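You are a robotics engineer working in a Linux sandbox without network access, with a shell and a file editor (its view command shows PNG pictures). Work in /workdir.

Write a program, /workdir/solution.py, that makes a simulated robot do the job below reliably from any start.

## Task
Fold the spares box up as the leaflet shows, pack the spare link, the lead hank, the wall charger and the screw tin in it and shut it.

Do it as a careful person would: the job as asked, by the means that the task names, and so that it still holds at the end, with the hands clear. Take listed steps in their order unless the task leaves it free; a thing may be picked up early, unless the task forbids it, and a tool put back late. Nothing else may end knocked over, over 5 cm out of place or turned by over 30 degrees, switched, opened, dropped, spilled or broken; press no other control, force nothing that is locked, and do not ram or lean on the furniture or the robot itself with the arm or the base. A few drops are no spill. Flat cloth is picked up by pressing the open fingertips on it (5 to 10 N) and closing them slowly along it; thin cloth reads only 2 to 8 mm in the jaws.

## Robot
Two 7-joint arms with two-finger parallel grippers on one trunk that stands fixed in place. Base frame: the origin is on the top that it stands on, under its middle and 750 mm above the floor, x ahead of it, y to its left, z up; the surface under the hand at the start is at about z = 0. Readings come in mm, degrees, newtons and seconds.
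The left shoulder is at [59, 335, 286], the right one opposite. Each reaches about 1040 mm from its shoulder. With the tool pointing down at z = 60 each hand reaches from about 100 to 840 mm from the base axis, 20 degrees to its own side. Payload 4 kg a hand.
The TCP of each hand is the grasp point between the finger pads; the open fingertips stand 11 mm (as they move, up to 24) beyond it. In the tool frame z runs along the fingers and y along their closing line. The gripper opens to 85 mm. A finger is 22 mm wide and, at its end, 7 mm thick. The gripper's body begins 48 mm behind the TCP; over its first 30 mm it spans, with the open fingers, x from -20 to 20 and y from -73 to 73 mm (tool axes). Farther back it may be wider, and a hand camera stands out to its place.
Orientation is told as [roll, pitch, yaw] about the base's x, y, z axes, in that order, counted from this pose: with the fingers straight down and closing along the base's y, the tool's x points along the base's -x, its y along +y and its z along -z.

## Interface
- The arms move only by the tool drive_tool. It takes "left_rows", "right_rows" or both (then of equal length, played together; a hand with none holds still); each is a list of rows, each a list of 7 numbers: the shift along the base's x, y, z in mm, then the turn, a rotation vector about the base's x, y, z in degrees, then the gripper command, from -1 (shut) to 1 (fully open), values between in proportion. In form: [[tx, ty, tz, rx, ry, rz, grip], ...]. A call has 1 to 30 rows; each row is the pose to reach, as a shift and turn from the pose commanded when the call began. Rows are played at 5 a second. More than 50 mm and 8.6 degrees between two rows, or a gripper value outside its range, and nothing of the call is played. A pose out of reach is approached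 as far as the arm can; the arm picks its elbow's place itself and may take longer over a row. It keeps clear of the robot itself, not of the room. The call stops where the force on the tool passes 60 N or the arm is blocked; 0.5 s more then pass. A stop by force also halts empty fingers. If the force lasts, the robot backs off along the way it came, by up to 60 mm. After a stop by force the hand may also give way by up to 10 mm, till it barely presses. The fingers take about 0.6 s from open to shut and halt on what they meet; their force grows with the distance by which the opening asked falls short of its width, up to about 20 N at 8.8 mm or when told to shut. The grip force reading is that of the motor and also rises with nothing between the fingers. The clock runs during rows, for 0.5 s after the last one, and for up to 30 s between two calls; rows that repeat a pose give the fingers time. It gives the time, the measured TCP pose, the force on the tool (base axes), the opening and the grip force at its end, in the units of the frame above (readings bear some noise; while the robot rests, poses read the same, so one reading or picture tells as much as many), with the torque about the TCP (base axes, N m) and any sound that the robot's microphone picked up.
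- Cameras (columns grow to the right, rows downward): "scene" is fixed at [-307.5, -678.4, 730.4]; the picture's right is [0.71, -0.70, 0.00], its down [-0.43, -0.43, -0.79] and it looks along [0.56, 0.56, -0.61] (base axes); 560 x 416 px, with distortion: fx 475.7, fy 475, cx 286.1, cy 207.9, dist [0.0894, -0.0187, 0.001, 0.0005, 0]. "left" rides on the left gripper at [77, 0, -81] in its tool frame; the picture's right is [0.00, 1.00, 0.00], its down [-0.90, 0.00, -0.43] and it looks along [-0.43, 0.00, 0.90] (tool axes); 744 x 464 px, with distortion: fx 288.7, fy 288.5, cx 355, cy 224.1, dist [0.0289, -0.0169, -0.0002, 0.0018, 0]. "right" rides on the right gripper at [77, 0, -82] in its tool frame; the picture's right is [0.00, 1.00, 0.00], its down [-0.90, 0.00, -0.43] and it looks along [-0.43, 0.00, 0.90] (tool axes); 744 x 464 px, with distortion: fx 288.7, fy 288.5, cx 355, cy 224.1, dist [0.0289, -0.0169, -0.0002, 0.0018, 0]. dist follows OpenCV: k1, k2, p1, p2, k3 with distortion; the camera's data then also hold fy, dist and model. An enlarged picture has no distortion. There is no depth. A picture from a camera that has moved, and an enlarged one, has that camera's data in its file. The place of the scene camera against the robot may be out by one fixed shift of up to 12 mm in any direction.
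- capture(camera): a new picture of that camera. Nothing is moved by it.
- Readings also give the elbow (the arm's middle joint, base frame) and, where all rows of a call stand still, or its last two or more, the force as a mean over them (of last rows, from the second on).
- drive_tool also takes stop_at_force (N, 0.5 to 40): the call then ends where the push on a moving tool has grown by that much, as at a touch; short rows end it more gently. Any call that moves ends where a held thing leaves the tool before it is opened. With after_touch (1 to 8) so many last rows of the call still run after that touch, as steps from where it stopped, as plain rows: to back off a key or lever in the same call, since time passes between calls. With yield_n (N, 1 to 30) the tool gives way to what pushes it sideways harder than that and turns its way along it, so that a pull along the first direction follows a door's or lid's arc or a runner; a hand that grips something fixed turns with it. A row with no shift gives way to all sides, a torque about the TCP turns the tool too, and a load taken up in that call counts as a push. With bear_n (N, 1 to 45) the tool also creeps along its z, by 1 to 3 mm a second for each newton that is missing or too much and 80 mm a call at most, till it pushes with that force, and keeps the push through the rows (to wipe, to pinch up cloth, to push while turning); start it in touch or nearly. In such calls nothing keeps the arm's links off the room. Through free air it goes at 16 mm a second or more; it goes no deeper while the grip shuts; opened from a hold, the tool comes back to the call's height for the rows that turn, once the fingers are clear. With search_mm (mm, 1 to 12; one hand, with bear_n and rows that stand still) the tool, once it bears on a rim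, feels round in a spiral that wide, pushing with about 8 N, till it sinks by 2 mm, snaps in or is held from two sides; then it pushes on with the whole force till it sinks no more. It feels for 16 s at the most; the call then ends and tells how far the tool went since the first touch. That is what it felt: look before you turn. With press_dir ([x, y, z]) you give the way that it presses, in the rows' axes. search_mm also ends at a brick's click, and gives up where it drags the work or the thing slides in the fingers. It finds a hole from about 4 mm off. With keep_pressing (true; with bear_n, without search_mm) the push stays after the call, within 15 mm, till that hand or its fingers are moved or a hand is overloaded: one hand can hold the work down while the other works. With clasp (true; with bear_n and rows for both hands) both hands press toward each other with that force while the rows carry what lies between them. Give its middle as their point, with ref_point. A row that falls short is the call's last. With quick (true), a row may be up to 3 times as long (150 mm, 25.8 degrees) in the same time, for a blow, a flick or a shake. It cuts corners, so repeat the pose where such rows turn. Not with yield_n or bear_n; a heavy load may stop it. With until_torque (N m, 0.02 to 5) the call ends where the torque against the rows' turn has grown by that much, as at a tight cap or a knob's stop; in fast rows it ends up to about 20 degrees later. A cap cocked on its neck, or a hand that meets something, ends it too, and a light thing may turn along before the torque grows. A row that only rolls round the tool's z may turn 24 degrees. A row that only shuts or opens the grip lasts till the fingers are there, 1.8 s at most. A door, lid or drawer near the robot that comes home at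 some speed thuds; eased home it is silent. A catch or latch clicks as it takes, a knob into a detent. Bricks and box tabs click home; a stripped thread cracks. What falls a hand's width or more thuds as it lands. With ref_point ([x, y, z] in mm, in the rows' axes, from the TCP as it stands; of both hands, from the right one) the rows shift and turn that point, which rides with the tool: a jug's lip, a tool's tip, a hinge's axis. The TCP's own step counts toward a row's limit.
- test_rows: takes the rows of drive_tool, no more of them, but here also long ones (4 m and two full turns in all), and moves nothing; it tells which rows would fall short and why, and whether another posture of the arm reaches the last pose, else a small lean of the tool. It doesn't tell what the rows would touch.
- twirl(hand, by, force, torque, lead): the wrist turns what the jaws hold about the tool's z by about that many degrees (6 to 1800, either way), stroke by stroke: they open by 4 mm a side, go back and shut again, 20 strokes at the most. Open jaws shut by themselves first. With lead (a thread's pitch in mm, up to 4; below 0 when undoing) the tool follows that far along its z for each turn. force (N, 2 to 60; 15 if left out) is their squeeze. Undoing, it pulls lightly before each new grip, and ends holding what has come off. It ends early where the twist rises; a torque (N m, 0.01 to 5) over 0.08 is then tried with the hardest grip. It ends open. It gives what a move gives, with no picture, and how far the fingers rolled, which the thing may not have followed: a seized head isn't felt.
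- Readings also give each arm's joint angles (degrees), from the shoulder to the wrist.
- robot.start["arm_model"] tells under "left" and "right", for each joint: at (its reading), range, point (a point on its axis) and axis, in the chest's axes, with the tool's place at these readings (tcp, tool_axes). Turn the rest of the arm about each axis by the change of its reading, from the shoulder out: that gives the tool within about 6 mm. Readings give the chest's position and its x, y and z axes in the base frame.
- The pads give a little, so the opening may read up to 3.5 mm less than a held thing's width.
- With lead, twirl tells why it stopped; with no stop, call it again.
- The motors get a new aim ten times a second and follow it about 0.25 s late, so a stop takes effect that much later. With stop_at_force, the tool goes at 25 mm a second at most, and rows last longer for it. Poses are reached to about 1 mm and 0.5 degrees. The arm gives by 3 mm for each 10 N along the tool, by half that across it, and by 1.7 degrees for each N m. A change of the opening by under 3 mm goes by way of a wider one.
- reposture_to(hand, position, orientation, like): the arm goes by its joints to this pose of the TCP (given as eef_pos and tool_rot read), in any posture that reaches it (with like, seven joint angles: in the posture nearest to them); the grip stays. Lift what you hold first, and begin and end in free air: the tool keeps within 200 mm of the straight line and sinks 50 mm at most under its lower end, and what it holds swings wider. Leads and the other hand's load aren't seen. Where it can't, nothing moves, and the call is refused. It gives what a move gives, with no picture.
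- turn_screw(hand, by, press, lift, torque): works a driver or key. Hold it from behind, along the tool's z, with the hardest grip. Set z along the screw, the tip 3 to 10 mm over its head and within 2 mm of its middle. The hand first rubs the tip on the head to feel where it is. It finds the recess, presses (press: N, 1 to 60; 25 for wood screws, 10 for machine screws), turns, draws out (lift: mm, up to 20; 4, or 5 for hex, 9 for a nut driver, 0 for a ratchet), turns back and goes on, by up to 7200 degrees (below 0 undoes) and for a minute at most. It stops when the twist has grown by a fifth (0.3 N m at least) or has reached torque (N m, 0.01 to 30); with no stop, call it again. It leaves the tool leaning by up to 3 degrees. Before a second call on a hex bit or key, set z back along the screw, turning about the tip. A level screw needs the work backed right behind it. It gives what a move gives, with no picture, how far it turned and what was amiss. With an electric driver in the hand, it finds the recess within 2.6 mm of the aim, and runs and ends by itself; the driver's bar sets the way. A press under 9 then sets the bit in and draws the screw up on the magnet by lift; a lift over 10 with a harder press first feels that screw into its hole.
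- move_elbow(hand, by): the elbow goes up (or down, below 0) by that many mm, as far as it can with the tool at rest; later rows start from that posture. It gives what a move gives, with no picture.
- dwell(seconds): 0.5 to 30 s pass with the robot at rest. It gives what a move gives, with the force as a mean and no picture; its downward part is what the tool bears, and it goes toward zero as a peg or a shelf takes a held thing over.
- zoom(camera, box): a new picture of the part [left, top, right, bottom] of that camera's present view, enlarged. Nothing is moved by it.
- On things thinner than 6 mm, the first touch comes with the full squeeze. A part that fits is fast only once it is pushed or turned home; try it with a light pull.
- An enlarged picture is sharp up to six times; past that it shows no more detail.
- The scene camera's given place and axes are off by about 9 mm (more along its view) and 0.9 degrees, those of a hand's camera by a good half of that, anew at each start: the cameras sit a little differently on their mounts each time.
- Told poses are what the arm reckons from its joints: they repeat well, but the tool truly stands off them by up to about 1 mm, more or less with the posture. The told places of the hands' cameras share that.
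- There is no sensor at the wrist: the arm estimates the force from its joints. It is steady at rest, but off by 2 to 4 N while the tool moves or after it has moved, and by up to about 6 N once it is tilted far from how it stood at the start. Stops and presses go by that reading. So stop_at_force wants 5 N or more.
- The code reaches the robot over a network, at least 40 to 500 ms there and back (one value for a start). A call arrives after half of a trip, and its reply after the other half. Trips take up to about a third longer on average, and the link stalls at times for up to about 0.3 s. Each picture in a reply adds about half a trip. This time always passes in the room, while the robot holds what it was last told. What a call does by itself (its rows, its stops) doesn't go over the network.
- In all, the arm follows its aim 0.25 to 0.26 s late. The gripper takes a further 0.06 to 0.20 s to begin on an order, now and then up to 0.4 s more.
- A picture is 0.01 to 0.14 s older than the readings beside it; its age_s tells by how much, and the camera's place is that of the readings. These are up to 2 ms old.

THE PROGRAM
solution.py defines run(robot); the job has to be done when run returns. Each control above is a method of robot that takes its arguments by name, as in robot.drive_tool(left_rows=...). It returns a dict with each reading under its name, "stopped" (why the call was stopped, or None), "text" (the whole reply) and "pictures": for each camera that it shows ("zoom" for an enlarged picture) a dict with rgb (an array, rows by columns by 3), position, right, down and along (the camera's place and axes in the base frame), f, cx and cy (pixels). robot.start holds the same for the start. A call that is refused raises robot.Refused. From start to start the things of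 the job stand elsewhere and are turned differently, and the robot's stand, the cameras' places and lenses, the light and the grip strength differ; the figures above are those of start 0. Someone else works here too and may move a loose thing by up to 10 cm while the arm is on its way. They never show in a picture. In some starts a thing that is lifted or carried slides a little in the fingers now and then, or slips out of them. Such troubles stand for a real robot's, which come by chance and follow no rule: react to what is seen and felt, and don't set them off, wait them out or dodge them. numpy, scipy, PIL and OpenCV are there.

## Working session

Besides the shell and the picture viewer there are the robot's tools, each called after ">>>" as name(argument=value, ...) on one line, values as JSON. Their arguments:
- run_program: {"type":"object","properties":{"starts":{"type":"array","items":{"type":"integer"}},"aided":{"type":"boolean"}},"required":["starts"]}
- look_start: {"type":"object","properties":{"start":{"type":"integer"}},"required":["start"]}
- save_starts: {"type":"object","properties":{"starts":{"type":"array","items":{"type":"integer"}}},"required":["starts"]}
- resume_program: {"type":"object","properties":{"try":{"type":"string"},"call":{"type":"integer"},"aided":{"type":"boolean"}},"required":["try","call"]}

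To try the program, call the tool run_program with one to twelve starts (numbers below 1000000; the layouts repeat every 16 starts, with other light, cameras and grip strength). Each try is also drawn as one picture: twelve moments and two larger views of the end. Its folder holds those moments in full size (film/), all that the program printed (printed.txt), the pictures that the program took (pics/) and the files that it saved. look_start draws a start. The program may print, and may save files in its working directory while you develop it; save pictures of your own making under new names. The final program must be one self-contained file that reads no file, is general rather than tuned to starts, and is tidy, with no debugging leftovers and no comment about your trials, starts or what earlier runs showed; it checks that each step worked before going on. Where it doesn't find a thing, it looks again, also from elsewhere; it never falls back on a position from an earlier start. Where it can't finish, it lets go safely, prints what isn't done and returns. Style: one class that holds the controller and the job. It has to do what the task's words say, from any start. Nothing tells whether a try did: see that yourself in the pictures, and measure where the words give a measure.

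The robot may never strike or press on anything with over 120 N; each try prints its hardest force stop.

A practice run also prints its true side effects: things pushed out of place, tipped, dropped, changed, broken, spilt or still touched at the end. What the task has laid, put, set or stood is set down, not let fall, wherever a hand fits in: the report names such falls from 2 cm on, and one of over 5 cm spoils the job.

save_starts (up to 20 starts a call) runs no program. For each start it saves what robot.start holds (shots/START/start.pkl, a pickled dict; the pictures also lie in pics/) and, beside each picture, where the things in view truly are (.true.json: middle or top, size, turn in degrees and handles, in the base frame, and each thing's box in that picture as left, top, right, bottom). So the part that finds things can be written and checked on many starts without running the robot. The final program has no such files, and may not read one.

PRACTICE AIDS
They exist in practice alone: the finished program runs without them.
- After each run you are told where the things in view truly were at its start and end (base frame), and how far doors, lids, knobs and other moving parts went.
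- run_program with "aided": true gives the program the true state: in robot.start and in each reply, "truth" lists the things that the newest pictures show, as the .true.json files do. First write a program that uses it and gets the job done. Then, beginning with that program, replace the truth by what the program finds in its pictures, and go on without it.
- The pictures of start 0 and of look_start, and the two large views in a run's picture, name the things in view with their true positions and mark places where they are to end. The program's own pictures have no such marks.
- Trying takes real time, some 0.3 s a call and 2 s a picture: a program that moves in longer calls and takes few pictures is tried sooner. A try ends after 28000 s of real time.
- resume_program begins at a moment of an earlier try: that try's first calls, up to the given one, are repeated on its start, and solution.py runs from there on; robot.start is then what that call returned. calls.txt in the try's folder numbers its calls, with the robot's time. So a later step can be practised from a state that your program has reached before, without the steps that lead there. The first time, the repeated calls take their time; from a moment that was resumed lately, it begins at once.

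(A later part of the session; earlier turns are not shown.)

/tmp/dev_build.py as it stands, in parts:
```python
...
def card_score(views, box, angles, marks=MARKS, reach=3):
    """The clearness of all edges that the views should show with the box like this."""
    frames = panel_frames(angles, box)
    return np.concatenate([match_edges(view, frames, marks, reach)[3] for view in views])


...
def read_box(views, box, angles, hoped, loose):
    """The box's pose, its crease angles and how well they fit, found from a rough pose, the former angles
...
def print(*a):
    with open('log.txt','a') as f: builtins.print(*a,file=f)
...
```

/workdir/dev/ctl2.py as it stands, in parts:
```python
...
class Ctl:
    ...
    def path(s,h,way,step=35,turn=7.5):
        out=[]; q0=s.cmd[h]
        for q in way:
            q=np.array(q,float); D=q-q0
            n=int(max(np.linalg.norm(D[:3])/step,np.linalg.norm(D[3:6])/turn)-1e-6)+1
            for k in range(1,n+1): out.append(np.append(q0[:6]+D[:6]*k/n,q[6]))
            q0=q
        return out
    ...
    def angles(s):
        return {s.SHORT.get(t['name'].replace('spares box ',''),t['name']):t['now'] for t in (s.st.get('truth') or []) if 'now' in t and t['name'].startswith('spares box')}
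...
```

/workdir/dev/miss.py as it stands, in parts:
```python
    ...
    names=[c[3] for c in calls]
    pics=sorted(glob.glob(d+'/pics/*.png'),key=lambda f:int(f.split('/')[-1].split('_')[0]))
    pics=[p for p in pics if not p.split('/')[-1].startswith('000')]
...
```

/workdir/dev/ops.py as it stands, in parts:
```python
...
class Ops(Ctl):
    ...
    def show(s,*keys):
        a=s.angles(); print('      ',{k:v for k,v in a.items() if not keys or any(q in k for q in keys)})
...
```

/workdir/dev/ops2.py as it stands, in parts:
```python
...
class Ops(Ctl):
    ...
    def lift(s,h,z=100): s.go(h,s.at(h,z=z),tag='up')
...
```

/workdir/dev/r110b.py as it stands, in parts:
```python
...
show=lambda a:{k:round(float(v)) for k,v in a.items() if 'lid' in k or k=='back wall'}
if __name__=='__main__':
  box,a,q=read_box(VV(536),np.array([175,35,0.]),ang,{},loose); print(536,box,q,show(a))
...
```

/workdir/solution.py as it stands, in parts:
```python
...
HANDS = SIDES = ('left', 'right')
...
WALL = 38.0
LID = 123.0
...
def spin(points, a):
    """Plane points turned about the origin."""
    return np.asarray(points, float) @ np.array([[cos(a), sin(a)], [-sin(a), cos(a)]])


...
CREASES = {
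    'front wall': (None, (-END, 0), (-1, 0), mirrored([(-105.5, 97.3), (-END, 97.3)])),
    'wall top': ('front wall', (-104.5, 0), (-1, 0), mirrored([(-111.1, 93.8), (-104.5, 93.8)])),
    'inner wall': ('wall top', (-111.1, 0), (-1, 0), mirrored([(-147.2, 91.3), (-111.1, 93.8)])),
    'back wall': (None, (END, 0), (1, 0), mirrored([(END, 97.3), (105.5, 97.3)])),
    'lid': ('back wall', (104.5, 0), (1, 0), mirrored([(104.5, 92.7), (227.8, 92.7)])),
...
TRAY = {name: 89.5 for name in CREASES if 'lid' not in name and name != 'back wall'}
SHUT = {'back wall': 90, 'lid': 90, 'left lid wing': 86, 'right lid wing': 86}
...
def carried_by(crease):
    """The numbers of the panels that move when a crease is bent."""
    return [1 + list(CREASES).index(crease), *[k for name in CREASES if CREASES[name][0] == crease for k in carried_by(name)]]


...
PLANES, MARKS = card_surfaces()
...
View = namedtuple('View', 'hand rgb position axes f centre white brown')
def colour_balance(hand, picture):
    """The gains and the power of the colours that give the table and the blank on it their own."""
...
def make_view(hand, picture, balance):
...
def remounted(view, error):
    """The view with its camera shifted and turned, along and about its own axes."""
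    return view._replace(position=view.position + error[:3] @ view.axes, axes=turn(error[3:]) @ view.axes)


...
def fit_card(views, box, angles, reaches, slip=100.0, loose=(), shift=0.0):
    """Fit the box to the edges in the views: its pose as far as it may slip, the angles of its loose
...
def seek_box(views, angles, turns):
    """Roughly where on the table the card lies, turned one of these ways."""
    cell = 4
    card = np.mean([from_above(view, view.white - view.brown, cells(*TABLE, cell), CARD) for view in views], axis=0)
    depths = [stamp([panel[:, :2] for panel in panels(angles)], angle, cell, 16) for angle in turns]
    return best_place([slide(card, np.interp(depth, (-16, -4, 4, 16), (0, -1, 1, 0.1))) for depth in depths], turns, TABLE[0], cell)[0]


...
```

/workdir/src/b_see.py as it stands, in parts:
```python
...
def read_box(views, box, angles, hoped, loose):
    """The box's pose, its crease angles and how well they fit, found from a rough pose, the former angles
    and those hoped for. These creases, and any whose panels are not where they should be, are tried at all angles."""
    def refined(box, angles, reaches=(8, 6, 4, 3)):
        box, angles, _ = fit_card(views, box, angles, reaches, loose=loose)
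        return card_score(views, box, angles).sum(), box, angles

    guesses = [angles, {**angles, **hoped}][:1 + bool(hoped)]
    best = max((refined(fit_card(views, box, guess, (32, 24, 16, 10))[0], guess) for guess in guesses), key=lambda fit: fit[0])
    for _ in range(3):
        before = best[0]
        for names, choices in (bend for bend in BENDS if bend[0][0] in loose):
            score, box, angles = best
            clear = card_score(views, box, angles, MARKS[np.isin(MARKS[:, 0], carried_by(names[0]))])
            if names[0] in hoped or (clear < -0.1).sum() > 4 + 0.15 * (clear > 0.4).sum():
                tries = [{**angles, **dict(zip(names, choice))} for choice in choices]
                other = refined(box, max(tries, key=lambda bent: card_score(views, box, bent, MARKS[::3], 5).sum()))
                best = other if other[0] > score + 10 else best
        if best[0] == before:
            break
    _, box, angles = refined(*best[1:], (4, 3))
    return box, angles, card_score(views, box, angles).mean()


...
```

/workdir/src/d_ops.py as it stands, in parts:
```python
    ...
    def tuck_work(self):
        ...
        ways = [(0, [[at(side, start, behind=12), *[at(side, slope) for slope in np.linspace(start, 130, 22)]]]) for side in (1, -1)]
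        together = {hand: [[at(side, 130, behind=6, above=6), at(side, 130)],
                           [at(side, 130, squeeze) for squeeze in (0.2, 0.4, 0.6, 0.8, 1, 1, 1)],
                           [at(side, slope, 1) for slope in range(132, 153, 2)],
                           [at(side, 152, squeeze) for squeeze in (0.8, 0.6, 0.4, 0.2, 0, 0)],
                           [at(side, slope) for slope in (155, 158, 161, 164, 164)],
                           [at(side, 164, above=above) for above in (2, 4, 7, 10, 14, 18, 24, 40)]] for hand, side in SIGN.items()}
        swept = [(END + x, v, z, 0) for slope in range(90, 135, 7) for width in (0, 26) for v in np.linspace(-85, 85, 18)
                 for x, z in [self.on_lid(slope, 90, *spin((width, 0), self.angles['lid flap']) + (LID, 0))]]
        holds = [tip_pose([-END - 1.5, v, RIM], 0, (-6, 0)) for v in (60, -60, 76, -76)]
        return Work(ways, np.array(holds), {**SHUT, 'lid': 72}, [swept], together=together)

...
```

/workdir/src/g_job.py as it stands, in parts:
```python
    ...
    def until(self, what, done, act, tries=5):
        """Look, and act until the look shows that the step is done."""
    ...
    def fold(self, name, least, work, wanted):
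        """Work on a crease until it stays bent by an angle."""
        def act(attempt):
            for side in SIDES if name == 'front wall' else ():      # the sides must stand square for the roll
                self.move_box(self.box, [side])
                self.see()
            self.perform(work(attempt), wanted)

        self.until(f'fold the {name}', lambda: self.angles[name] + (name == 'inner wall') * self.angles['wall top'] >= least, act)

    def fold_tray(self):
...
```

View /workdir/dev/o110.png

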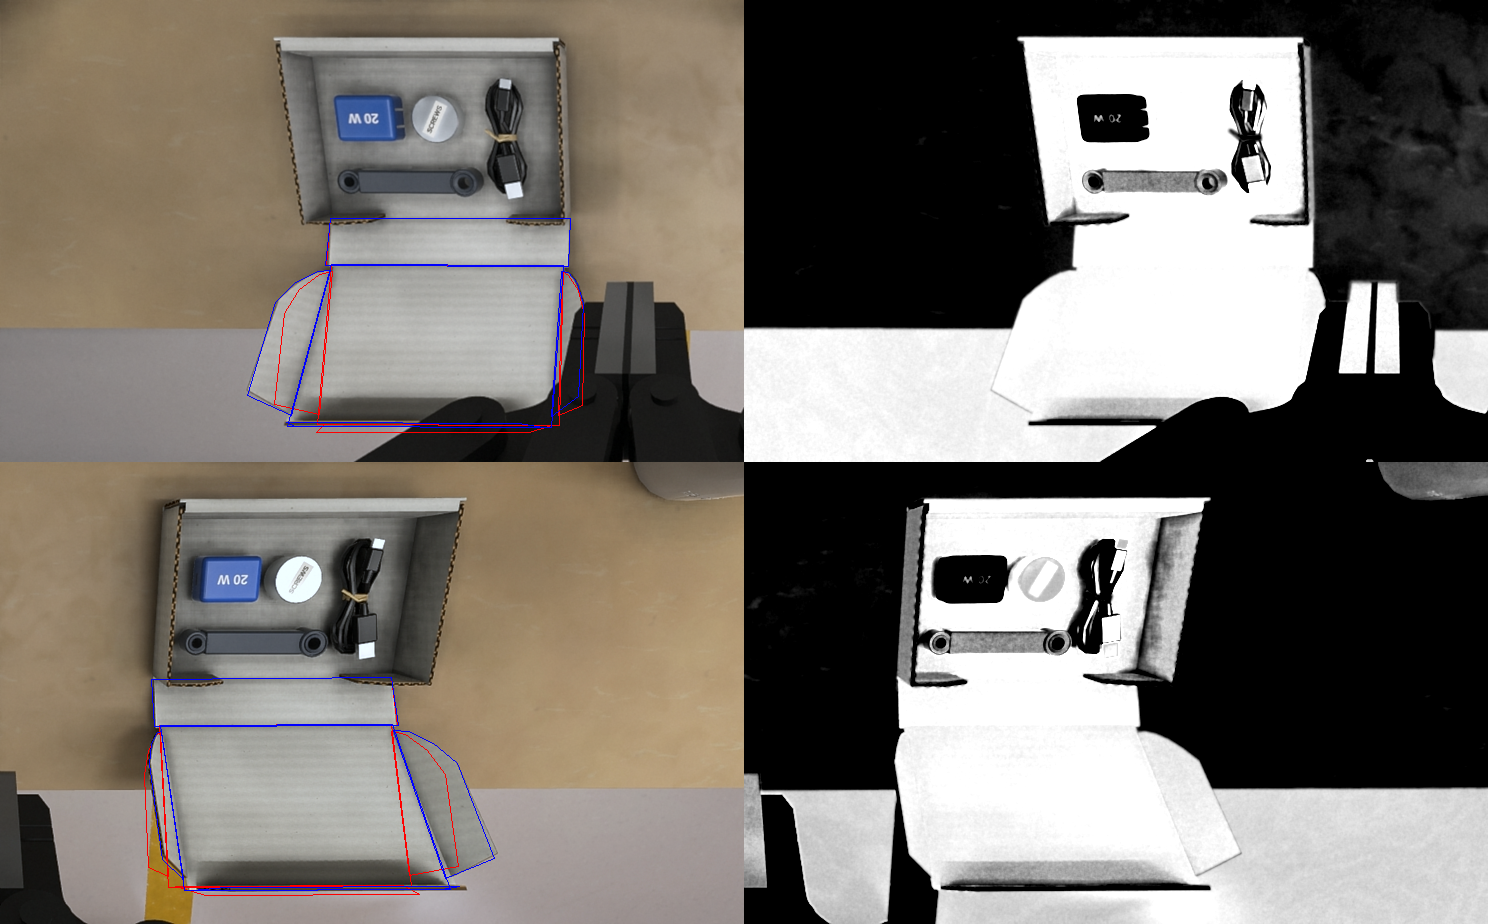

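```bash
cd /workdir; awk '/== fold the back wall/{p=1} /== shut/{p=0} p' runs/076_start34/log.txt | grep -v swing | cut -c1-210 | head -40; echo; for r in 088_start1022 088_start1032 080_start56; do echo $r; awk '/== fold the back wall/{p++} p==1' runs/$r/log.txt | grep -v -E "swing|seen" | cut -c1-200 | head -12; done
```

```text
== fold the back wall call 404
  cast left start [228.6  55.   66.1  90.   -0.   -0.   30. ] hold [-64.6 -80.   65.1  90.    0.    0.    0. ] press None box [126.5  22.3   4.1] cpu 0.8
1219 r p(-64,-80,64) e(0,-0,6) F(1,-3,20) w0 g24   >> 
1220 r p(-64,-80,64) e(1,-0,11) F(2,-5,34) w0 g24   >> 
1230 l p(228,55,66) e(-0,-0,-0) F(1,-0,-2) w30 g0   >> 
1232 l p(227,55,37) e(-1,-0,0) F(-1,-2,-2) w3 g29   >> flap=89
1237 l p(104,56,178) e(1,1,3) F(5,3,5) w3 g29   >> BW=51 flap=56 lid=14
1239 l p(196,55,104) e(-1,-0,0) F(-2,-1,-1) w3 g29   >> BW=24 flap=90 lid=1
1241 l p(184,55,130) e(-0,-0,0) F(1,-1,-2) w36 g0   >> 
1243 l p(184,55,140) e(0,-0,0) F(1,-1,-2) w0 g27   >> 
1255 r p(-64,-81,140) e(0,-1,-0) F(0,-1,-0) w0 g27   >> BW=22
  seen [126.9  23.9   3.8] err [-0.   0.6 -0.3] q 0.70 h1=90/89 h2=90/90 h3=90/88 BW=12/22 lid=18/0 flap=95/90 SL=90/89 eLF=90/90 eLB=90/91 WL=47/48 SR=90/89 eRF=90/90 eRB=90/90 WR=48/47
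  move box [126.9  23.9   3.8] -> [175.  35.   0.]
1286 l p(35,-100,150) e(0,-1,-1) F(1,1,-0) w36 g0   >> 
1288 l p(35,-99,51) e(-0,0,-0) F(0,-1,-1) w36 g0   >> 
1290 l p(35,-96,51) e(0,0,0) F(-0,-2,-1) w3 g29   >>  box[127.4  24.3   3.9]
1293 l p(78,-90,51) e(0,0,0) F(0,2,-1) w3 g28   >>  box[175.2  35.4   0.2]
1295 l p(35,-99,51) e(0,0,0) F(1,0,-1) w36 g0   >> 
1297 l p(35,-100,140) e(0,-0,-0) F(2,-0,-2) w0 g24   >> 
  seen [175.3  35.3  -0.3] err [ 0.3  0.  -0.3] q 0.72 h1=90/89 h2=90/90 h3=90/88 BW=12/22 lid=18/0 flap=98/90 SL=90/89 eLF=90/90 eLB=90/91 WL=48/48 SR=90/89 eRF=90/90 eRB=90/90 WR=47/47
  cast left start [180.5  55.  126.1  90.  -29.2  -0.   30. ] hold [-64.6 -58.4  64.9 315.    0.   -8.    0. ] press None box [175.3  35.3  -0.3] cpu 2.2
1317 r p(-64,-58,65) e(1,0,7) F(0,-3,19) w0 g24   >> 
1318 r p(-64,-58,64) e(1,0,11) F(1,-5,31) w0 g24   >> 
1330 l p(180,55,126) e(-0,-0,0) F(0,1,-1) w30 g0   >> h2=93
1334 l p(194,55,100) e(-1,0,0) F(-2,-1,-2) w3 g28   >> flap=95
1338 l p(43,55,183) e(1,0,2) F(2,-1,3) w3 g30   >> BW=45 flap=30 lid=56
1340 l p(169,55,131) e(-0,0,-0) F(-0,2,-1) w3 g28   >> BW=19 flap=85 lid=22
1342 l p(148,55,152) e(-0,-0,-0) F(1,-1,-2) w36 g0   >> flap=82
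1357 r p(-64,-59,140) e(0,-0,-0) F(1,-0,-0) w0 g27   >> 
  seen [174.7  36.5  -0.3] err [-0.3  0.2 -0.3] q 0.70 h1=90/89 h2=90/91 h3=90/88 BW=26/19 lid=10/22 flap=91/82 SL=90/90 eLF=90/90 eLB=90/91 WL=48/48 SR=90/90 eRF=90/90 eRB=90/90 WR=48/47
== fold the back wall call 455
  cast left start [225.7   0.   78.    0.    0.    0.    0. ] hold [-64.6 -58.4  64.9 315.    0.   -8.    0. ] press None box [174.7  36.5  -0.3] cpu 0.4
1375 r p(-64,-58,166) e(0,0,1) F(-0,0,0) w0 g27   >> 
1378 r p(-65,-58,65) e(0,0,7) F(1,-4,20) w0 g24   >> 
1380 r p(-64,-58,64) e(0,0,11) F(1,-6,30) w0 g24   >> 
1384 l p(225,-1,78) e(-0,-1,-0) F(0,1,-1) w0 g26   >> 
1388 l p(58,0,149) e(0,0,-0) F(3,0,-2) w0 g24   >> BW=62 lid=51
1391 l p(189,1,111) e(0,1,0) F(-0,0,-2) w0 g26   >> BW=27 lid=25 box[174.7  37.   -0.3]
1393 l p(188,1,205) e(-1,0,0) F(2,-0,-2) w0 g25   >> 
1397 r p(-65,-59,204) e(-0,-0,-1) F(1,-1,-1) w0 g27   >> 

088_start1022
== fold the back wall call 522
  cast left start [228.6  55.   66.1  90.   -0.   -0.   30. ] hold [-64.6 -80.   65.1 135.    0.    0.    0. ] press None box [130.7  21.4   4.9] cpu 0.8
1449 r p(-65,-81,65) e(-0,-1,7) F(2,-3,20) w0 g13   >> 
1450 r p(-65,-81,64) e(-0,-1,11) F(1,-6,34) w0 g13   >> 
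1459 l p(229,55,66) e(-0,0,0) F(-0,1,1) w30 g0   >> 
1462 l p(227,55,37) e(-1,-0,-0) F(-2,0,1) w3 g18   >> flap=89
1466 l p(104,56,178) e(1,1,2) F(6,1,9) w3 g18   >> BW=50 flap=56 lid=15 box[129.2  23.    5.2]
1468 l p(196,54,104) e(-1,-1,-0) F(-1,-1,0) w3 g18   >> BW=24 flap=90 lid=1
1469 l p(185,55,130) e(1,-0,0) F(0,-1,-0) w36 g0   >> 
1471 l p(185,54,140) e(1,-0,0) F(0,0,-1) w0 g18   >> 
1482 r p(-65,-81,140) e(-0,-0,0) F(0,-0,-3) w0 g17   >> BW=22
088_start1032
== fold the back wall call 437
  cast left start [228.6  55.   66.1  90.   -0.   -0.   30. ] hold [-64.6 -80.   65.1 270.    0.    0.    0. ] press None box [153.9  24.3   3.6] cpu 0.8
 981 r p(-65,-80,64) e(-0,0,6) F(-3,-3,20) w0 g26   >> 
 982 r p(-64,-80,64) e(0,0,11) F(-4,-6,35) w0 g26   >> 
 990 l p(228,55,66) e(-0,0,-0) F(1,2,-1) w30 g0   >> 
 993 l p(228,55,37) e(-0,-0,0) F(2,-1,-1) w3 g31   >> 
 997 l p(104,56,178) e(1,1,2) F(3,6,5) w3 g30   >> BW=48 flap=54 lid=20 box[153.8  26.7   4.2]
 999 l p(196,55,104) e(-0,-0,-0) F(-1,1,0) w3 g31   >> BW=21 flap=89 lid=6
1000 l p(184,55,130) e(0,-0,-0) F(1,2,1) w36 g0   >> 
1002 l p(184,55,140) e(0,-0,0) F(-0,2,-1) w0 g29   >> 
1012 r p(-65,-81,140) e(-0,-0,-0) F(-2,-1,0) w0 g26   >> 
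080_start56
== fold the back wall call 440
  cast left start [228.6  55.   66.1  90.   -0.   -0.   30. ] hold [-64.6 -80.   65.1 270.    0.    0.    0. ] press None box [155.4  23.3   3.5] cpu 0.8
 950 r p(-65,-79,64) e(-0,1,6) F(-0,-1,20) w0 g20   >> 
 951 r p(-64,-79,64) e(1,1,11) F(0,-2,31) w0 g20   >> 
 959 l p(228,55,66) e(-0,-0,0) F(1,0,-2) w30 g0   >> 
 962 l p(229,55,37) e(0,0,0) F(0,-0,0) w3 g25   >> 
 966 l p(104,57,177) e(1,2,2) F(4,4,4) w3 g25   >> BW=47 flap=55 lid=21
 968 l p(197,55,103) e(-0,0,-1) F(-2,1,-2) w3 g26   >> BW=21 flap=89 lid=6
 969 l p(184,55,131) e(0,0,1) F(-2,-1,-3) w36 g0   >> 
 971 l p(184,54,140) e(-0,-1,0) F(-1,0,-3) w0 g23   >> 
 981 r p(-65,-80,140) e(-0,0,-0) F(-1,1,-0) w0 g24   >> 
```

```bash
cd /workdir; awk '$1>448 && $1<472' runs/091_start110/calls.txt | awk '{printf "%s:%s:%s ", $1,$2,substr($4,1,4)}'; echo; cat > dev/r110c.py <<'E'
from dev.r110b import *
box,a,q=read_box(VV(502),np.array([128,23,4.]),ang,{},loose); print(502,box,q,show(a))
loose|={'back wall','lid'}
views=VV(521)
b2,a2,q=read_box(views,box,a,{'back wall':22,'lid':2},loose); print(521,b2,q,show(a2))
for bw,l in ((0,0),(0,28),(5,22),(10,16),(12,18),(16,8),(22,0),(22,2),(22,5),(26,11)):
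    print(bw,l,round(card_score(views,b2,{**a,'back wall':bw,'lid':l}).sum()))
b3,a3,q=read_box(VV(536),np.array([175,35,0.]),a2,{},loose); print(536,b3,q,show(a3))
b4,a4,q=read_box(VV(555),b3,a3,{'back wall':22,'lid':2},loose); print(555,b4,q,show(a4))
b5,a5,q=read_box(VV(574),b4,a4,{'back wall':22,'lid':2},loose); print(574,b5,q,show(a5))
E
python3 -m dev.r110c
```

```text
449:1232.5:repo 450:1232.8:capt 451:1233.2:capt 452:1233.6:zoom 453:1234.0:zoom 454:1252.3:repo 455:1252.5:capt 456:1254.9:driv 457:1256.0:driv 458:1263.1:repo 459:1265.1:driv 460:1268.1:driv 461:1272.0:driv 462:1274.3:driv 463:1275.9:driv 464:1277.8:driv 465:1287.6:repo 466:1288.9:driv 467:1305.6:repo 468:1305.9:capt 469:1306.3:capt 470:1306.7:zoom 471:1307.2:zoom 
502 [128.1  22.1   4.3] 0.8437495491551011 {'back wall': 0, 'lid': 0, 'lid flap': 92, 'left lid wing': 48, 'right lid wing': 46}
521 [127.9  23.6   4.1] 0.7444680380593083 {'back wall': 12, 'lid': 18, 'lid flap': 95, 'left lid wing': 48, 'right lid wing': 47}
0 0 307
0 28 355
5 22 375
10 16 387
12 18 451
16 8 431
22 0 438
22 2 463
22 5 413
26 11 345
536 [175.6  34.7   0.1] 0.6983382860204893 {'back wall': 12, 'lid': 18, 'lid flap': 100, 'left lid wing': 49, 'right lid wing': 46}
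555 [175.8  36.4   0.1] 0.7651963410070279 {'back wall': 10, 'lid': 36, 'lid flap': 73, 'left lid wing': 49, 'right lid wing': 46}
574 [175.7  37.8  -0.3] 0.7083109126607746 {'back wall': 29, 'lid': 25, 'lid flap': 77, 'left lid wing': 48, 'right lid wing': 47}
```

```bash
cd /workdir; cat > dev/lidset.py <<'E'
"""Collect, for each unaided run, the views after packing and after the first lift."""
import sys,json,glob,pickle,os
sys.path.insert(0,'/workdir')
from solution import *
from PIL import Image
from multiprocessing import Pool
def load(f):
    p=json.load(open(f[:-3]+'json')); p['rgb']=np.array(Image.open(f).convert('RGB')); return p
def one(d):
  try:
    cv2.setNumThreads(1)
    fs=[f for f in sorted(glob.glob(d+'/pics/*.png'),key=lambda f:int(f.split('/')[-1].split('_')[0])) if not f.split('/')[-1].startswith('000') and 'scene' not in f]
    kind=[f.split('_')[-1][:-4] for f in fs]
    bal={h:colour_balance(h,load(fs[kind.index(h)])) for h in HANDS}
    V=lambda k,h=None: make_view(h or kind[k],load(fs[k]),bal[h or kind[k]])
    z=kind.index('zoom'); ang=dict.fromkeys(CREASES,0.)
    views=[V(k) for k in range(4)]
    box,_,_=fit_card(views,seek_box(views,ang,range(-180,180,4)),ang,(16,12,8,5,3),shift=5)
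    box,_,m=fit_card([V(k) for k in range(4,z-2)],box,ang,(24,16,12,8,8,5,5,3,3),shift=5)
    home=fit_card([remounted(V(z+i,h),m[h]) for i,h in enumerate(HANDS)],box,ang,(12,8,5,3,3),slip=0,shift=3)[2]
    pairs=[k for k in range(len(fs)-1) if kind[k]==kind[k+1]=='zoom'][-10:]
    W=lambda k:[remounted(V(k+i,h),m[h]+home[h]) for i,h in enumerate(HANDS)]
    ang.update(TRAY); ang.update({'left lid wing':46,'right lid wing':46,'lid flap':90})
    out=[]
    for k in pairs:
        rough=seek_box(W(k-2),{**ang,'back wall':30},range(-12,13,4)); vs=W(k)
        b=max((fit_card(vs,r,{**ang,'back wall':bw},(32,24,16,10,6,4,3))[0] for r in (rough,np.array([130,23,4.]),np.array([160,25,4.]),np.array([205,35,0.])) for bw in (0,28)),key=lambda b:card_score(vs,b,ang,MARKS[~np.isin(MARKS[:,0],carried_by('back wall'))]).sum())
        sc={bw:card_score(vs,b,{**ang,**bw_}).sum() for bw,bw_ in (('flat',{}),('lift',{'back wall':22,'lid':2}),('raise',{'back wall':34,'lid':2}),('tuck',{**SHUT,'lid':72}),('shut',SHUT))}
        out.append((k,b,max(sc,key=sc.get)))
    keep=[(b,s,[tuple(v._replace(rgb=None,white=v.white.astype(np.float16),brown=v.brown.astype(np.float16))) for v in W(k)]) for k,b,s in out if s in('lift','raise')]
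    pickle.dump(keep,open('/workdir/dev/lid/%s.pkl'%os.path.basename(d),'wb'))
    return d[-12:]+' '+' '.join('%s@%.0f'%(s,b[0]) for k,b,s in out[3:])
  except Exception as e: return d+' ERR '+repr(e)
if __name__=='__main__':
    os.makedirs('/workdir/dev/lid',exist_ok=True)
    ds=[d for r in ('081','082','089','090','091') for d in sorted(glob.glob(f'/workdir/runs/{r}_start*')) if not d.endswith(('t71','t72'))]
    with Pool(min(8,os.cpu_count())) as p:
        for l in p.imap(one,ds): print(l,flush=True)
E
nproc; time OMP_NUM_THREADS=1 OPENBLAS_NUM_THREADS=1 timeout 570 python3 dev/lidset.py
```

```text
2
/081_start64 flat@157 flat@157 lift@157 raise@157 raise@206 tuck@198 shut@210
/081_start66 flat@128 flat@128 lift@128 raise@128 raise@214 tuck@209 shut@211
/081_start67 flat@128 flat@128 lift@128 raise@128 raise@213 tuck@207 shut@208
/081_start68 flat@155 flat@156 lift@156 raise@155 raise@204 tuck@198 shut@210
/081_start73 flat@154 flat@155 lift@155 raise@155 raise@205 tuck@199 shut@211
/081_start74 lift@175 raise@175 lift@175 flat@216 tuck@213 shut@214 shut@216
/081_start75 flat@155 flat@154 lift@154 raise@154 raise@214 tuck@207 shut@209
/081_start79 flat@156 flat@156 lift@156 raise@156 raise@205 tuck@197 shut@209
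/082_start65 shut@174 flat@156 lift@155 raise@154 raise@206 tuck@199 shut@201
/082_start69 flat@154 flat@154 lift@155 raise@155 raise@205 tuck@197 shut@209
/082_start70 flat@155 flat@155 lift@155 raise@155 raise@205 tuck@198 shut@201
/082_start76 flat@154 flat@154 lift@154 raise@154 raise@206 tuck@201 shut@202
/082_start77 flat@155 flat@156 lift@156 raise@155 raise@205 tuck@200 shut@202
/082_start78 lift@130 lift@174 lift@175 raise@175 raise@214 tuck@210 shut@213
/089_start80 flat@155 flat@155 lift@155 raise@155 raise@205 tuck@200 shut@202
/089_start81 shut@169 shut@169 lift@152 raise@152 raise@205 tuck@199 shut@201
/089_start82 lift@126 lift@174 raise@174 lift@175 raise@214 tuck@210 shut@213
/089_start83 flat@125 flat@125 lift@125 raise@125 raise@214 tuck@208 shut@210
/089_start84 flat@155 flat@155 lift@156 raise@155 raise@205 tuck@198 shut@201
/089_start85 flat@154 flat@154 lift@154 raise@154 raise@205 tuck@198 shut@200
/089_start86 flat@156 flat@156 lift@156 raise@156 raise@205 tuck@199 shut@201
/089_start87 flat@156 flat@156 lift@157 raise@157 raise@206 tuck@198 shut@210
/090_start89 flat@155 flat@155 lift@155 raise@155 raise@205 tuck@211 shut@210
/090_start90 flat@119 flat@119 lift@119 raise@119 raise@215 tuck@208 shut@210
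/090_start91 flat@155 flat@155 lift@155 raise@155 raise@205 tuck@200 shut@202
/090_start92 flat@155 flat@155 lift@155 raise@155 raise@205 tuck@199 shut@201
/090_start93 flat@155 flat@156 lift@156 raise@155 raise@205 tuck@199 shut@201
/090_start94 lift@175 raise@176 flat@176 lift@215 tuck@214 shut@215 shut@218
/090_start95 flat@154 flat@154 lift@154 raise@154 raise@205 tuck@196 shut@208
091_start103 lift@155 raise@155 raise@205 shut@187 flat@201 tuck@200 shut@201
091_start104 flat@156 flat@156 lift@156 raise@156 raise@204 tuck@198 shut@210
091_start106 flat@126 flat@126 lift@128 raise@127 raise@216 tuck@210 shut@212
091_start110 flat@127 lift@128 lift@175 raise@176 lift@176 lift@215 raise@213
091_start120 flat@155 flat@155 lift@154 raise@154 raise@215 tuck@209 shut@211
/091_start97 shut@171 shut@171 lift@153 raise@153 raise@203 tuck@198 shut@209
/091_start98 flat@129 lift@130 lift@175 raise@175 raise@215 tuck@210 shut@212
/091_start99 flat@125 flat@125 lift@125 raise@124 raise@215 tuck@208 shut@211
real	2m53.997s
user	4m53.643s
sys	0m2.919s
```

```bash
cd /workdir; cat > dev/lidtest.py <<'E'
import sys,glob,pickle,os
sys.path.insert(0,'/workdir')
from solution import *
import solution as S
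from multiprocessing import Pool
np.set_printoptions(suppress=True,precision=1,linewidth=200)
ang=dict.fromkeys(CREASES,0.); ang.update(TRAY); ang.update({'left lid wing':46,'right lid wing':46,'lid flap':91})
loose={'left lid wing','right lid wing','lid flap','back wall','lid'}
def data(f): return [(b,s,[View(*v)._replace(white=View(*v).white.astype(np.float32),brown=View(*v).brown.astype(np.float32)) for v in vs]) for b,s,vs in pickle.load(open(f,'rb'))]
show=lambda a:'(%.0f,%.0f f%.0f w%.0f,%.0f)'%tuple(a[k] for k in ('back wall','lid','lid flap','left lid wing','right lid wing'))
def one(f):
    cv2.setNumThreads(1)
    D=data(f); out=[]; a=ang; last=None
    for b,s,vs in D[:3]:
        hoped={} if s==last else {'back wall':22,'lid':2} if s=='lift' else {'back wall':37,'lid':2}
        last=s
        b,a,q=read_box(vs,b,a,hoped,loose); out.append('%s@%.0f %s'%(s,b[0],show(a)))
    return os.path.basename(f)[9:-4]+' '+' | '.join(out)
if __name__=='__main__':
    fs=[f for f in sorted(glob.glob('/workdir/dev/lid/*.pkl')) if len(sys.argv)>1 or int(f.split('start')[1][:-4])%16 in (2,3,10,14)]
    with Pool(2) as p:
        for l in p.imap(one,fs): print(l,flush=True)
E
export OMP_NUM_THREADS=1 OPENBLAS_NUM_THREADS=1; python3 dev/lidtest.py; cat > /tmp/d.py <<'E'
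from dev.lidtest import *
b,s,vs=data('/workdir/dev/lid/091_start110.pkl')[0]
for g in (ang,{**ang,'back wall':22,'lid':2}):
    bb=fit_card(vs,b,g,(32,24,16,10))[0]; a=g
    print(bb,show(a),card_score(vs,bb,a).sum())
    for r in (8,6,4,3):
        bb,a,_=fit_card(vs,bb,a,(r,),loose=loose); print('  ',r,bb,show(a),card_score(vs,bb,a).sum())
E
PYTHONPATH=. python3 /tmp/d.py
```

```text
66 lift@128 (20,1 f92 w45,35) | raise@128 (33,2 f92 w45,47) | raise@214 (22,20 f89 w45,47)
67 lift@128 (11,19 f94 w44,47) | raise@128 (33,1 f93 w46,47) | raise@213 (32,0 f92 w45,48)
74 lift@123 (11,17 f94 w45,47) | lift@175 (2,33 f92 w45,46) | raise@175 (27,9 f94 w46,47)
78 lift@130 (6,24 f91 w45,48) | lift@175 (9,21 f84 w45,48) | lift@175 (17,25 f85 w46,48)
82 lift@126 (10,20 f93 w46,47) | lift@175 (11,20 f98 w45,45) | raise@174 (20,19 f89 w47,47)
83 lift@125 (11,19 f92 w45,46) | raise@125 (34,3 f92 w45,46) | raise@214 (33,4 f97 w46,46)
90 lift@119 (21,1 f92 w47,45) | raise@119 (32,4 f91 w47,45) | raise@215 (32,3 f92 w48,45)
94 lift@130 (21,2 f93 w48,45) | lift@176 (15,23 f94 w46,45) | raise@176 (23,17 f87 w48,45)
106 lift@128 (21,2 f92 w48,46) | raise@127 (34,2 f92 w49,46) | raise@216 (33,2 f94 w49,46)
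110 lift@128 (7,24 f92 w48,47) | lift@176 (14,17 f100 w50,45) | raise@176 (32,0 f98 w51,47)
98 lift@130 (8,24 f91 w48,45) | lift@175 (10,23 f96 w60,43) | raise@175 (31,2 f93 w46,46)
99 lift@125 (21,1 f92 w46,46) | raise@125 (31,5 f89 w46,46) | raise@215 (22,21 f89 w47,45)Traceback (most recent call last):
  File "/tmp/d.py", line 1, in <module>
    from dev.lidtest import *
  File "/workdir/dev/lidtest.py", line 3, in <module>
    from solution import *
  File "/workdir/solution.py", line 12, in <module>
    import cv2
ModuleNotFoundError: No module named 'cv2'
```

```bash
cd /workdir; export OMP_NUM_THREADS=1 OPENBLAS_NUM_THREADS=1; cp /tmp/d.py dev/d1.py; python3 -m dev.d1
```

```text
[127.8  23.6   4.1] (0,0 f91 w46,46) 307.7211837860959
   8 [127.8  23.6   4.2] (2,1 f95 w48,46) 317.2863063402383
   6 [127.8  23.6   4.1] (4,3 f99 w49,46) 328.17014914807146
   4 [127.9  23.6   4.1] (5,4 f100 w50,46) 353.8941697756019
   3 [127.9  23.6   4.1] (5,3 f100 w50,46) 329.45439887904286
[127.7  23.6   4.2] (22,2 f91 w46,46) 463.51167204621345
   8 [127.8  23.6   4.2] (22,1 f92 w49,47) 447.71553249508815
   6 [127.8  23.6   4.2] (22,1 f92 w49,47) 446.3637964663293
   4 [127.9  23.6   4.2] (22,1 f93 w49,47) 444.99240652291326
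   3 [127.9  23.6   4.2] (22,1 f93 w49,47) 444.3622996053566
```

```bash
cd /workdir; export OMP_NUM_THREADS=1 OPENBLAS_NUM_THREADS=1; cat > dev/d2.py <<'E'
from dev.lidtest import *
def two(f):
    cv2.setNumThreads(1); out=[]
    for b,s,vs in data(f)[:3]:
        def R(g):
            bb,a,_=fit_card(vs,b,{**ang,'back wall':g[0],'lid':g[1]},(8,6,4,3),loose=loose); return card_score(vs,bb,a).sum(),a['back wall'],a['lid']
        r=[R(g) for g in ((0,0),(22,2),(36,2))]
        w=max(R(g) for g in ((9,18),(6,27),(21,18),(15,27),(12,36)))
        out.append('%s@%.0f flat %.0f '%(s[0],b[0],r[0][0])+' '.join('%.0f(%.0f,%.0f)'%x for x in r[1:])+' alt %.0f(%.0f,%.0f)'%w)
    return os.path.basename(f)[9:-4]+' '+' | '.join(out)
if __name__=='__main__':
    fs=[f for f in sorted(glob.glob('/workdir/dev/lid/*.pkl')) if int(f.split('start')[1][:-4])%16 in (2,3,10,14,1)]
    with Pool(2) as p:
        for l in p.imap(two,fs): print(l,flush=True)
E
python3 -m dev.d2
```

```text
66 l@128 flat 315 461(21,1) 354(35,1) alt 490(11,16) | r@128 flat 262 521(31,4) 520(34,1) alt 485(24,15) | r@214 flat 281 431(29,5) 426(33,1) alt 456(21,19)
67 l@128 flat 312 454(21,2) 374(35,1) alt 499(10,20) | r@128 flat 242 488(31,5) 490(33,1) alt 449(23,15) | r@213 flat 261 364(27,5) 415(33,0) alt 385(21,19)
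74 l@123 flat 282 426(21,1) 317(36,1) alt 431(10,23) | l@175 flat 320 429(21,1) 358(32,-1) alt 428(6,28) | r@175 flat 319 282(24,3) 383(35,2) alt 467(21,18)
65 l@155 flat 231 447(20,3) 257(33,-1) alt 427(13,15) | r@154 flat 231 326(23,3) 527(35,3) alt 493(26,16) | r@206 flat 268 335(20,2) 358(35,3) alt 378(26,17)
78 l@130 flat 304 445(21,2) 347(36,2) alt 476(7,25) | l@174 flat 297 405(21,2) 350(39,4) alt 413(6,28) | l@175 flat 294 284(27,5) 353(36,3) alt 453(22,17)
81 l@152 flat 218 425(21,4) 206(37,3) alt 420(13,16) | r@152 flat 220 305(25,4) 532(35,6) alt 511(28,15) | r@205 flat 267 344(22,2) 522(35,5) alt 548(29,14)
82 l@126 flat 296 428(21,3) 323(35,1) alt 462(8,24) | l@174 flat 324 426(21,3) 368(38,4) alt 448(6,28) | r@174 flat 305 311(27,6) 376(35,3) alt 440(21,18)
83 l@125 flat 328 465(22,2) 368(35,1) alt 476(9,23) | r@125 flat 247 490(32,6) 489(34,2) alt 456(24,16) | r@214 flat 276 340(30,7) 337(34,4) alt 352(8,26)
90 l@119 flat 297 474(21,1) 317(36,1) alt 446(7,23) | r@119 flat 242 494(31,5) 494(34,2) alt 467(24,15) | r@215 flat 301 391(27,5) 417(33,1) alt 419(18,24)
94 l@130 flat 303 439(21,2) 336(36,2) alt 463(7,25) | l@175 flat 308 414(21,2) 351(39,4) alt 465(7,27) | r@176 flat 308 416(28,7) 405(32,2) alt 451(23,17)
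106 l@128 flat 303 444(21,2) 335(35,1) alt 480(7,25) | r@127 flat 237 488(32,5) 491(34,2) alt 442(24,16) | r@216 flat 269 378(29,6) 393(34,2) alt 368(16,23)
110 l@128 flat 306 443(22,2) 319(37,2) alt 442(8,24) | l@175 flat 293 400(21,1) 331(38,4) alt 395(6,28) | r@176 flat 293 294(28,5) 364(36,2) alt 431(22,17)
97 l@153 flat 222 437(22,3) 211(37,3) alt 429(14,16) | r@153 flat 240 304(23,3) 526(35,4) alt 492(26,16) | r@203 flat 264 393(32,7) 404(35,3) alt 400(26,17)
98 l@130 flat 308 476(21,2) 359(35,1) alt 487(7,24) | l@175 flat 322 417(21,2) 379(37,3) alt 428(6,28) | r@175 flat 299 425(29,5) 424(32,1) alt 364(22,16)
99 l@125 flat 319 485(21,1) 349(34,1) alt 467(7,24) | r@124 flat 267 504(31,5) 505(33,1) alt 467(23,15) | r@215 flat 299 401(28,5) 395(33,1) alt 425(17,24)
```

```bash
cd /workdir; export OMP_NUM_THREADS=1 OPENBLAS_NUM_THREADS=1; python3 - <<'E'
def sub(f,a,b):
    s=open(f).read(); assert s.count(a)==1,(f,a); open(f,'w').write(s.replace(a,b))
sub('src/b_see.py',"""                best = other if other[0] > score + 10 else best
""","""                doubt = 10 + min(5 * abs(other[2]['lid'] - angles['lid']), 80)     # a bent lid looks much like a raised back wall
                best = other if other[0] > score + doubt else best
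""")
sub('src/g_job.py',"""        self.until(f'fold the {name}', lambda: self.angles[name] + (name == 'inner wall') * self.angles['wall top'] >= least, act)
""","""        def bend():
            \"\"\"The crease next to it counts too, as far as it moves the same edge.\"\"\"
            beside = {'inner wall': self.angles['wall top'], 'back wall': self.angles['lid'] * LID / (WALL + LID)}
            return self.angles[name] + beside.get(name, 0)

        self.until(f'fold the {name}', lambda: bend() >= least, act)
""")
sub('src/d_ops.py',"*spin((width, 0), self.angles['lid flap'])","*spin((width, 0), max(self.angles['lid flap'], 85))")
E
(cd src; cat [a-y]_*.py > ../solution.py); python3 dev/lidtest.py all | sed -E 's/ w[0-9]+,[0-9]+//g'; python3 - <<'E'
import glob
from PIL import Image, ImageDraw
W,H=380,250
im=Image.new('RGB',(W*4,H*2))
d='/workdir/runs/091_start103'
z=sorted(glob.glob(d+'/pics/*_zoom.png'),key=lambda f:int(f.split('/')[-1].split('_')[0]))
for k,f in enumerate(z[-10:-2]):
    a=Image.open(f); a.thumbnail((W,H)); x,y=(k%4)*W,(k//4)*H
    im.paste(a,(x,y)); ImageDraw.Draw(im).text((x+3,y+3),f.split('/')[-1],fill=(255,255,0))
im.save('/workdir/dev/z110.png')
E
awk '$1>478' runs/091_start103/calls.txt | awk '{printf "%s:%s:%s ", $1,$2,substr($4,1,4)}'
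```

```text
64 lift@157 (21,1 f91) | raise@157 (34,1 f93) | raise@206 (33,1 f93)
66 lift@128 (20,1 f92) | raise@128 (33,2 f92) | raise@214 (33,1 f91)
67 lift@128 (21,2 f92) | raise@128 (33,1 f92) | raise@213 (32,1 f92)
68 lift@156 (23,3 f91) | raise@156 (35,4 f91) | raise@204 (34,3 f91)
73 lift@155 (22,2 f91) | raise@155 (34,3 f91) | raise@205 (33,3 f92)
74 lift@124 (21,1 f93) | lift@175 (21,1 f92) | raise@175 (35,2 f93)
75 lift@154 (21,5 f90) | raise@154 (35,7 f90) | raise@214 (33,7 f90)
79 lift@156 (21,1 f91) | raise@156 (34,1 f91) | raise@205 (33,1 f91)
65 lift@155 (20,3 f91) | raise@154 (35,4 f92) | raise@206 (35,4 f92)
69 lift@155 (21,2 f91) | raise@154 (34,2 f92) | raise@205 (34,2 f92)
70 lift@155 (21,3 f91) | raise@155 (34,4 f92) | raise@205 (33,4 f92)
76 lift@154 (21,2 f90) | raise@154 (34,3 f91) | raise@206 (33,3 f92)
77 lift@155 (21,2 f91) | raise@155 (35,2 f92) | raise@205 (34,2 f170)
78 lift@130 (21,2 f92) | lift@175 (21,1 f93) | lift@175 (22,17 f91)
80 lift@155 (22,1 f91) | raise@155 (34,2 f91) | raise@205 (34,2 f91)
81 lift@152 (20,6 f90) | raise@152 (34,7 f90) | raise@205 (33,8 f90)
82 lift@126 (21,3 f93) | lift@175 (20,3 f91) | raise@174 (25,11 f94)
83 lift@125 (21,2 f91) | raise@125 (33,5 f91) | raise@214 (32,6 f95)
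84 lift@156 (21,3 f90) | raise@155 (34,3 f90) | raise@205 (34,3 f90)
85 lift@154 (22,1 f91) | raise@154 (34,2 f92) | raise@205 (34,2 f92)
86 lift@156 (21,4 f91) | raise@156 (34,5 f91) | raise@205 (33,5 f91)
87 lift@157 (21,1 f91) | raise@156 (33,2 f92) | raise@206 (33,1 f92)
89 lift@155 (22,2 f90) | raise@155 (35,2 f92) | raise@205 (34,2 f92)
90 lift@119 (21,1 f92) | raise@119 (32,4 f91) | raise@215 (32,3 f92)
91 lift@155 (21,2 f90) | raise@155 (35,4 f90) | raise@205 (34,3 f91)
92 lift@155 (21,2 f91) | raise@155 (35,2 f93) | raise@205 (34,2 f94)
93 lift@156 (21,2 f91) | raise@155 (36,2 f91) | raise@205 (36,2 f91)
94 lift@130 (21,2 f93) | lift@175 (21,2 f93) | raise@176 (32,1 f96)
95 lift@154 (21,1 f91) | raise@154 (34,1 f92) | raise@205 (34,1 f92)
103 lift@155 (21,3 f91) | raise@155 (34,5 f91) | raise@205 (34,4 f91)
104 lift@156 (21,3 f91) | raise@156 (35,3 f91) | raise@204 (34,3 f92)
106 lift@128 (21,2 f92) | raise@127 (34,2 f92) | raise@216 (33,2 f94)
110 lift@128 (22,1 f93) | lift@176 (21,1 f92) | raise@176 (36,2 f90)
120 lift@155 (21,4 f92) | raise@154 (34,6 f93) | raise@215 (34,6 f92)
97 lift@153 (22,4 f90) | raise@153 (34,5 f91) | raise@203 (34,5 f91)
98 lift@130 (21,1 f92) | lift@175 (21,2 f92) | raise@175 (29,5 f92)
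99 lift@125 (21,1 f92) | raise@125 (33,2 f91) | raise@215 (32,2 f92)
479:1145.3:repo 480:1147.6:driv 481:1152.4:driv 482:1153.7:driv 483:1155.1:driv 484:1157.0:driv 485:1158.4:driv 486:1160.1:driv 487:1162.9:repo 488:1164.7:driv 489:1168.4:repo 490:1168.6:capt 491:1169.0:capt 492:1169.3:zoom 493:1169.7:zoom 494:1175.4:repo 495:1179.5:repo 496:1181.4:driv 497:1181.6:capt 498:1183.1:driv 499:1184.7:driv 500:1186.4:driv 501:1187.8:driv 502:1190.1:driv 503:1193.8:repo 504:1195.8:repo 505:1196.1:capt 506:1196.5:capt 507:1196.8:zoom 508:1197.1:zoom 509:1202.2:repo 510:1203.4:driv 511:1203.6:capt 512:1205.8:driv 513:1206.9:driv 514:1209.6:repo 515:1211.5:driv 516:1216.2:driv 517:1217.6:driv 518:1219.4:driv 519:1222.8:driv 520:1225.0:driv 521:1227.9:driv 522:1229.8:driv 523:1231.5:driv 524:1234.3:driv 525:1236.4:driv 526:1239.6:repo 527:1241.7:driv 528:1244.0:repo 529:1244.3:capt 530:1244.6:capt 531:1244.9:zoom 532:1245.3:zoom 533:1249.9:repo 534:1251.0:driv 535:1251.2:capt 536:1253.5:driv 537:1254.5:driv 538:1257.1:repo 539:1258.7:driv 540:1261.4:driv 541:1263.2:driv 542:1265.3:driv 543:1267.1:driv 544:1268.6:driv 545:1271.3:repo 546:1272.8:driv 547:1276.1:repo 548:1284.8:dwel 549:1285.1:capt 550:1285.4:capt 551:1285.8:zoom 552:1286.1:zoom 
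```

View /workdir/dev/z110.png

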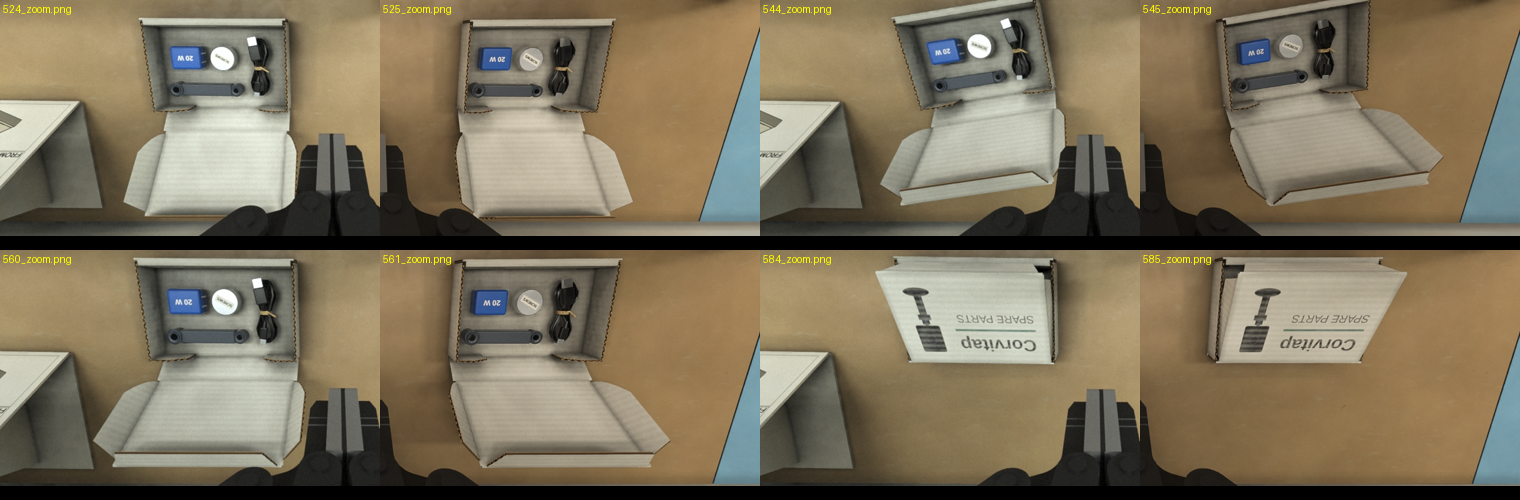

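```bash
cd /workdir; cat > dev/seq.py <<'E'
import glob,sys
from PIL import Image, ImageDraw
W,H,N=190,140,8
rows=[]
for a in sys.argv[1:]:
    d,lo,hi=a.split(':'); d='/workdir/runs/'+d
    z=sorted(glob.glob(d+'/pics/*_zoom.png'),key=lambda f:int(f.split('/')[-1].split('_')[0]))[3::2][int(lo):int(hi)]
    rows+=[z[k:k+N] for k in range(0,len(z),N)]
im=Image.new('RGB',(W*N,H*len(rows)))
for r,z in enumerate(rows):
    for k,f in enumerate(z):
        a=Image.open(f); a.thumbnail((W,H)); im.paste(a,(k*W,r*H)); ImageDraw.Draw(im).text((k*W+3,r*H+3),f.split('/')[-3][9:]+' '+f.split('/')[-1][:3],fill=(255,0,0))
im.save('/workdir/dev/seq.png')
E
for d in runs/089_* runs/090_* runs/091_*; do echo -n "${d##*start}:$(( $(ls $d/pics/*_zoom.png | wc -l)/2 )) "; done; python3 dev/seq.py 089_start81:0:24 090_start90:0:24 090_start93:0:16
```

```text
80:28 81:30 82:28 83:28 84:28 85:29 86:29 87:27 89:28 90:30 91:27 92:28 93:29 94:31 95:28 103:29 104:27 106:28 110:29 120:28 97:28 98:27 99:27 
```

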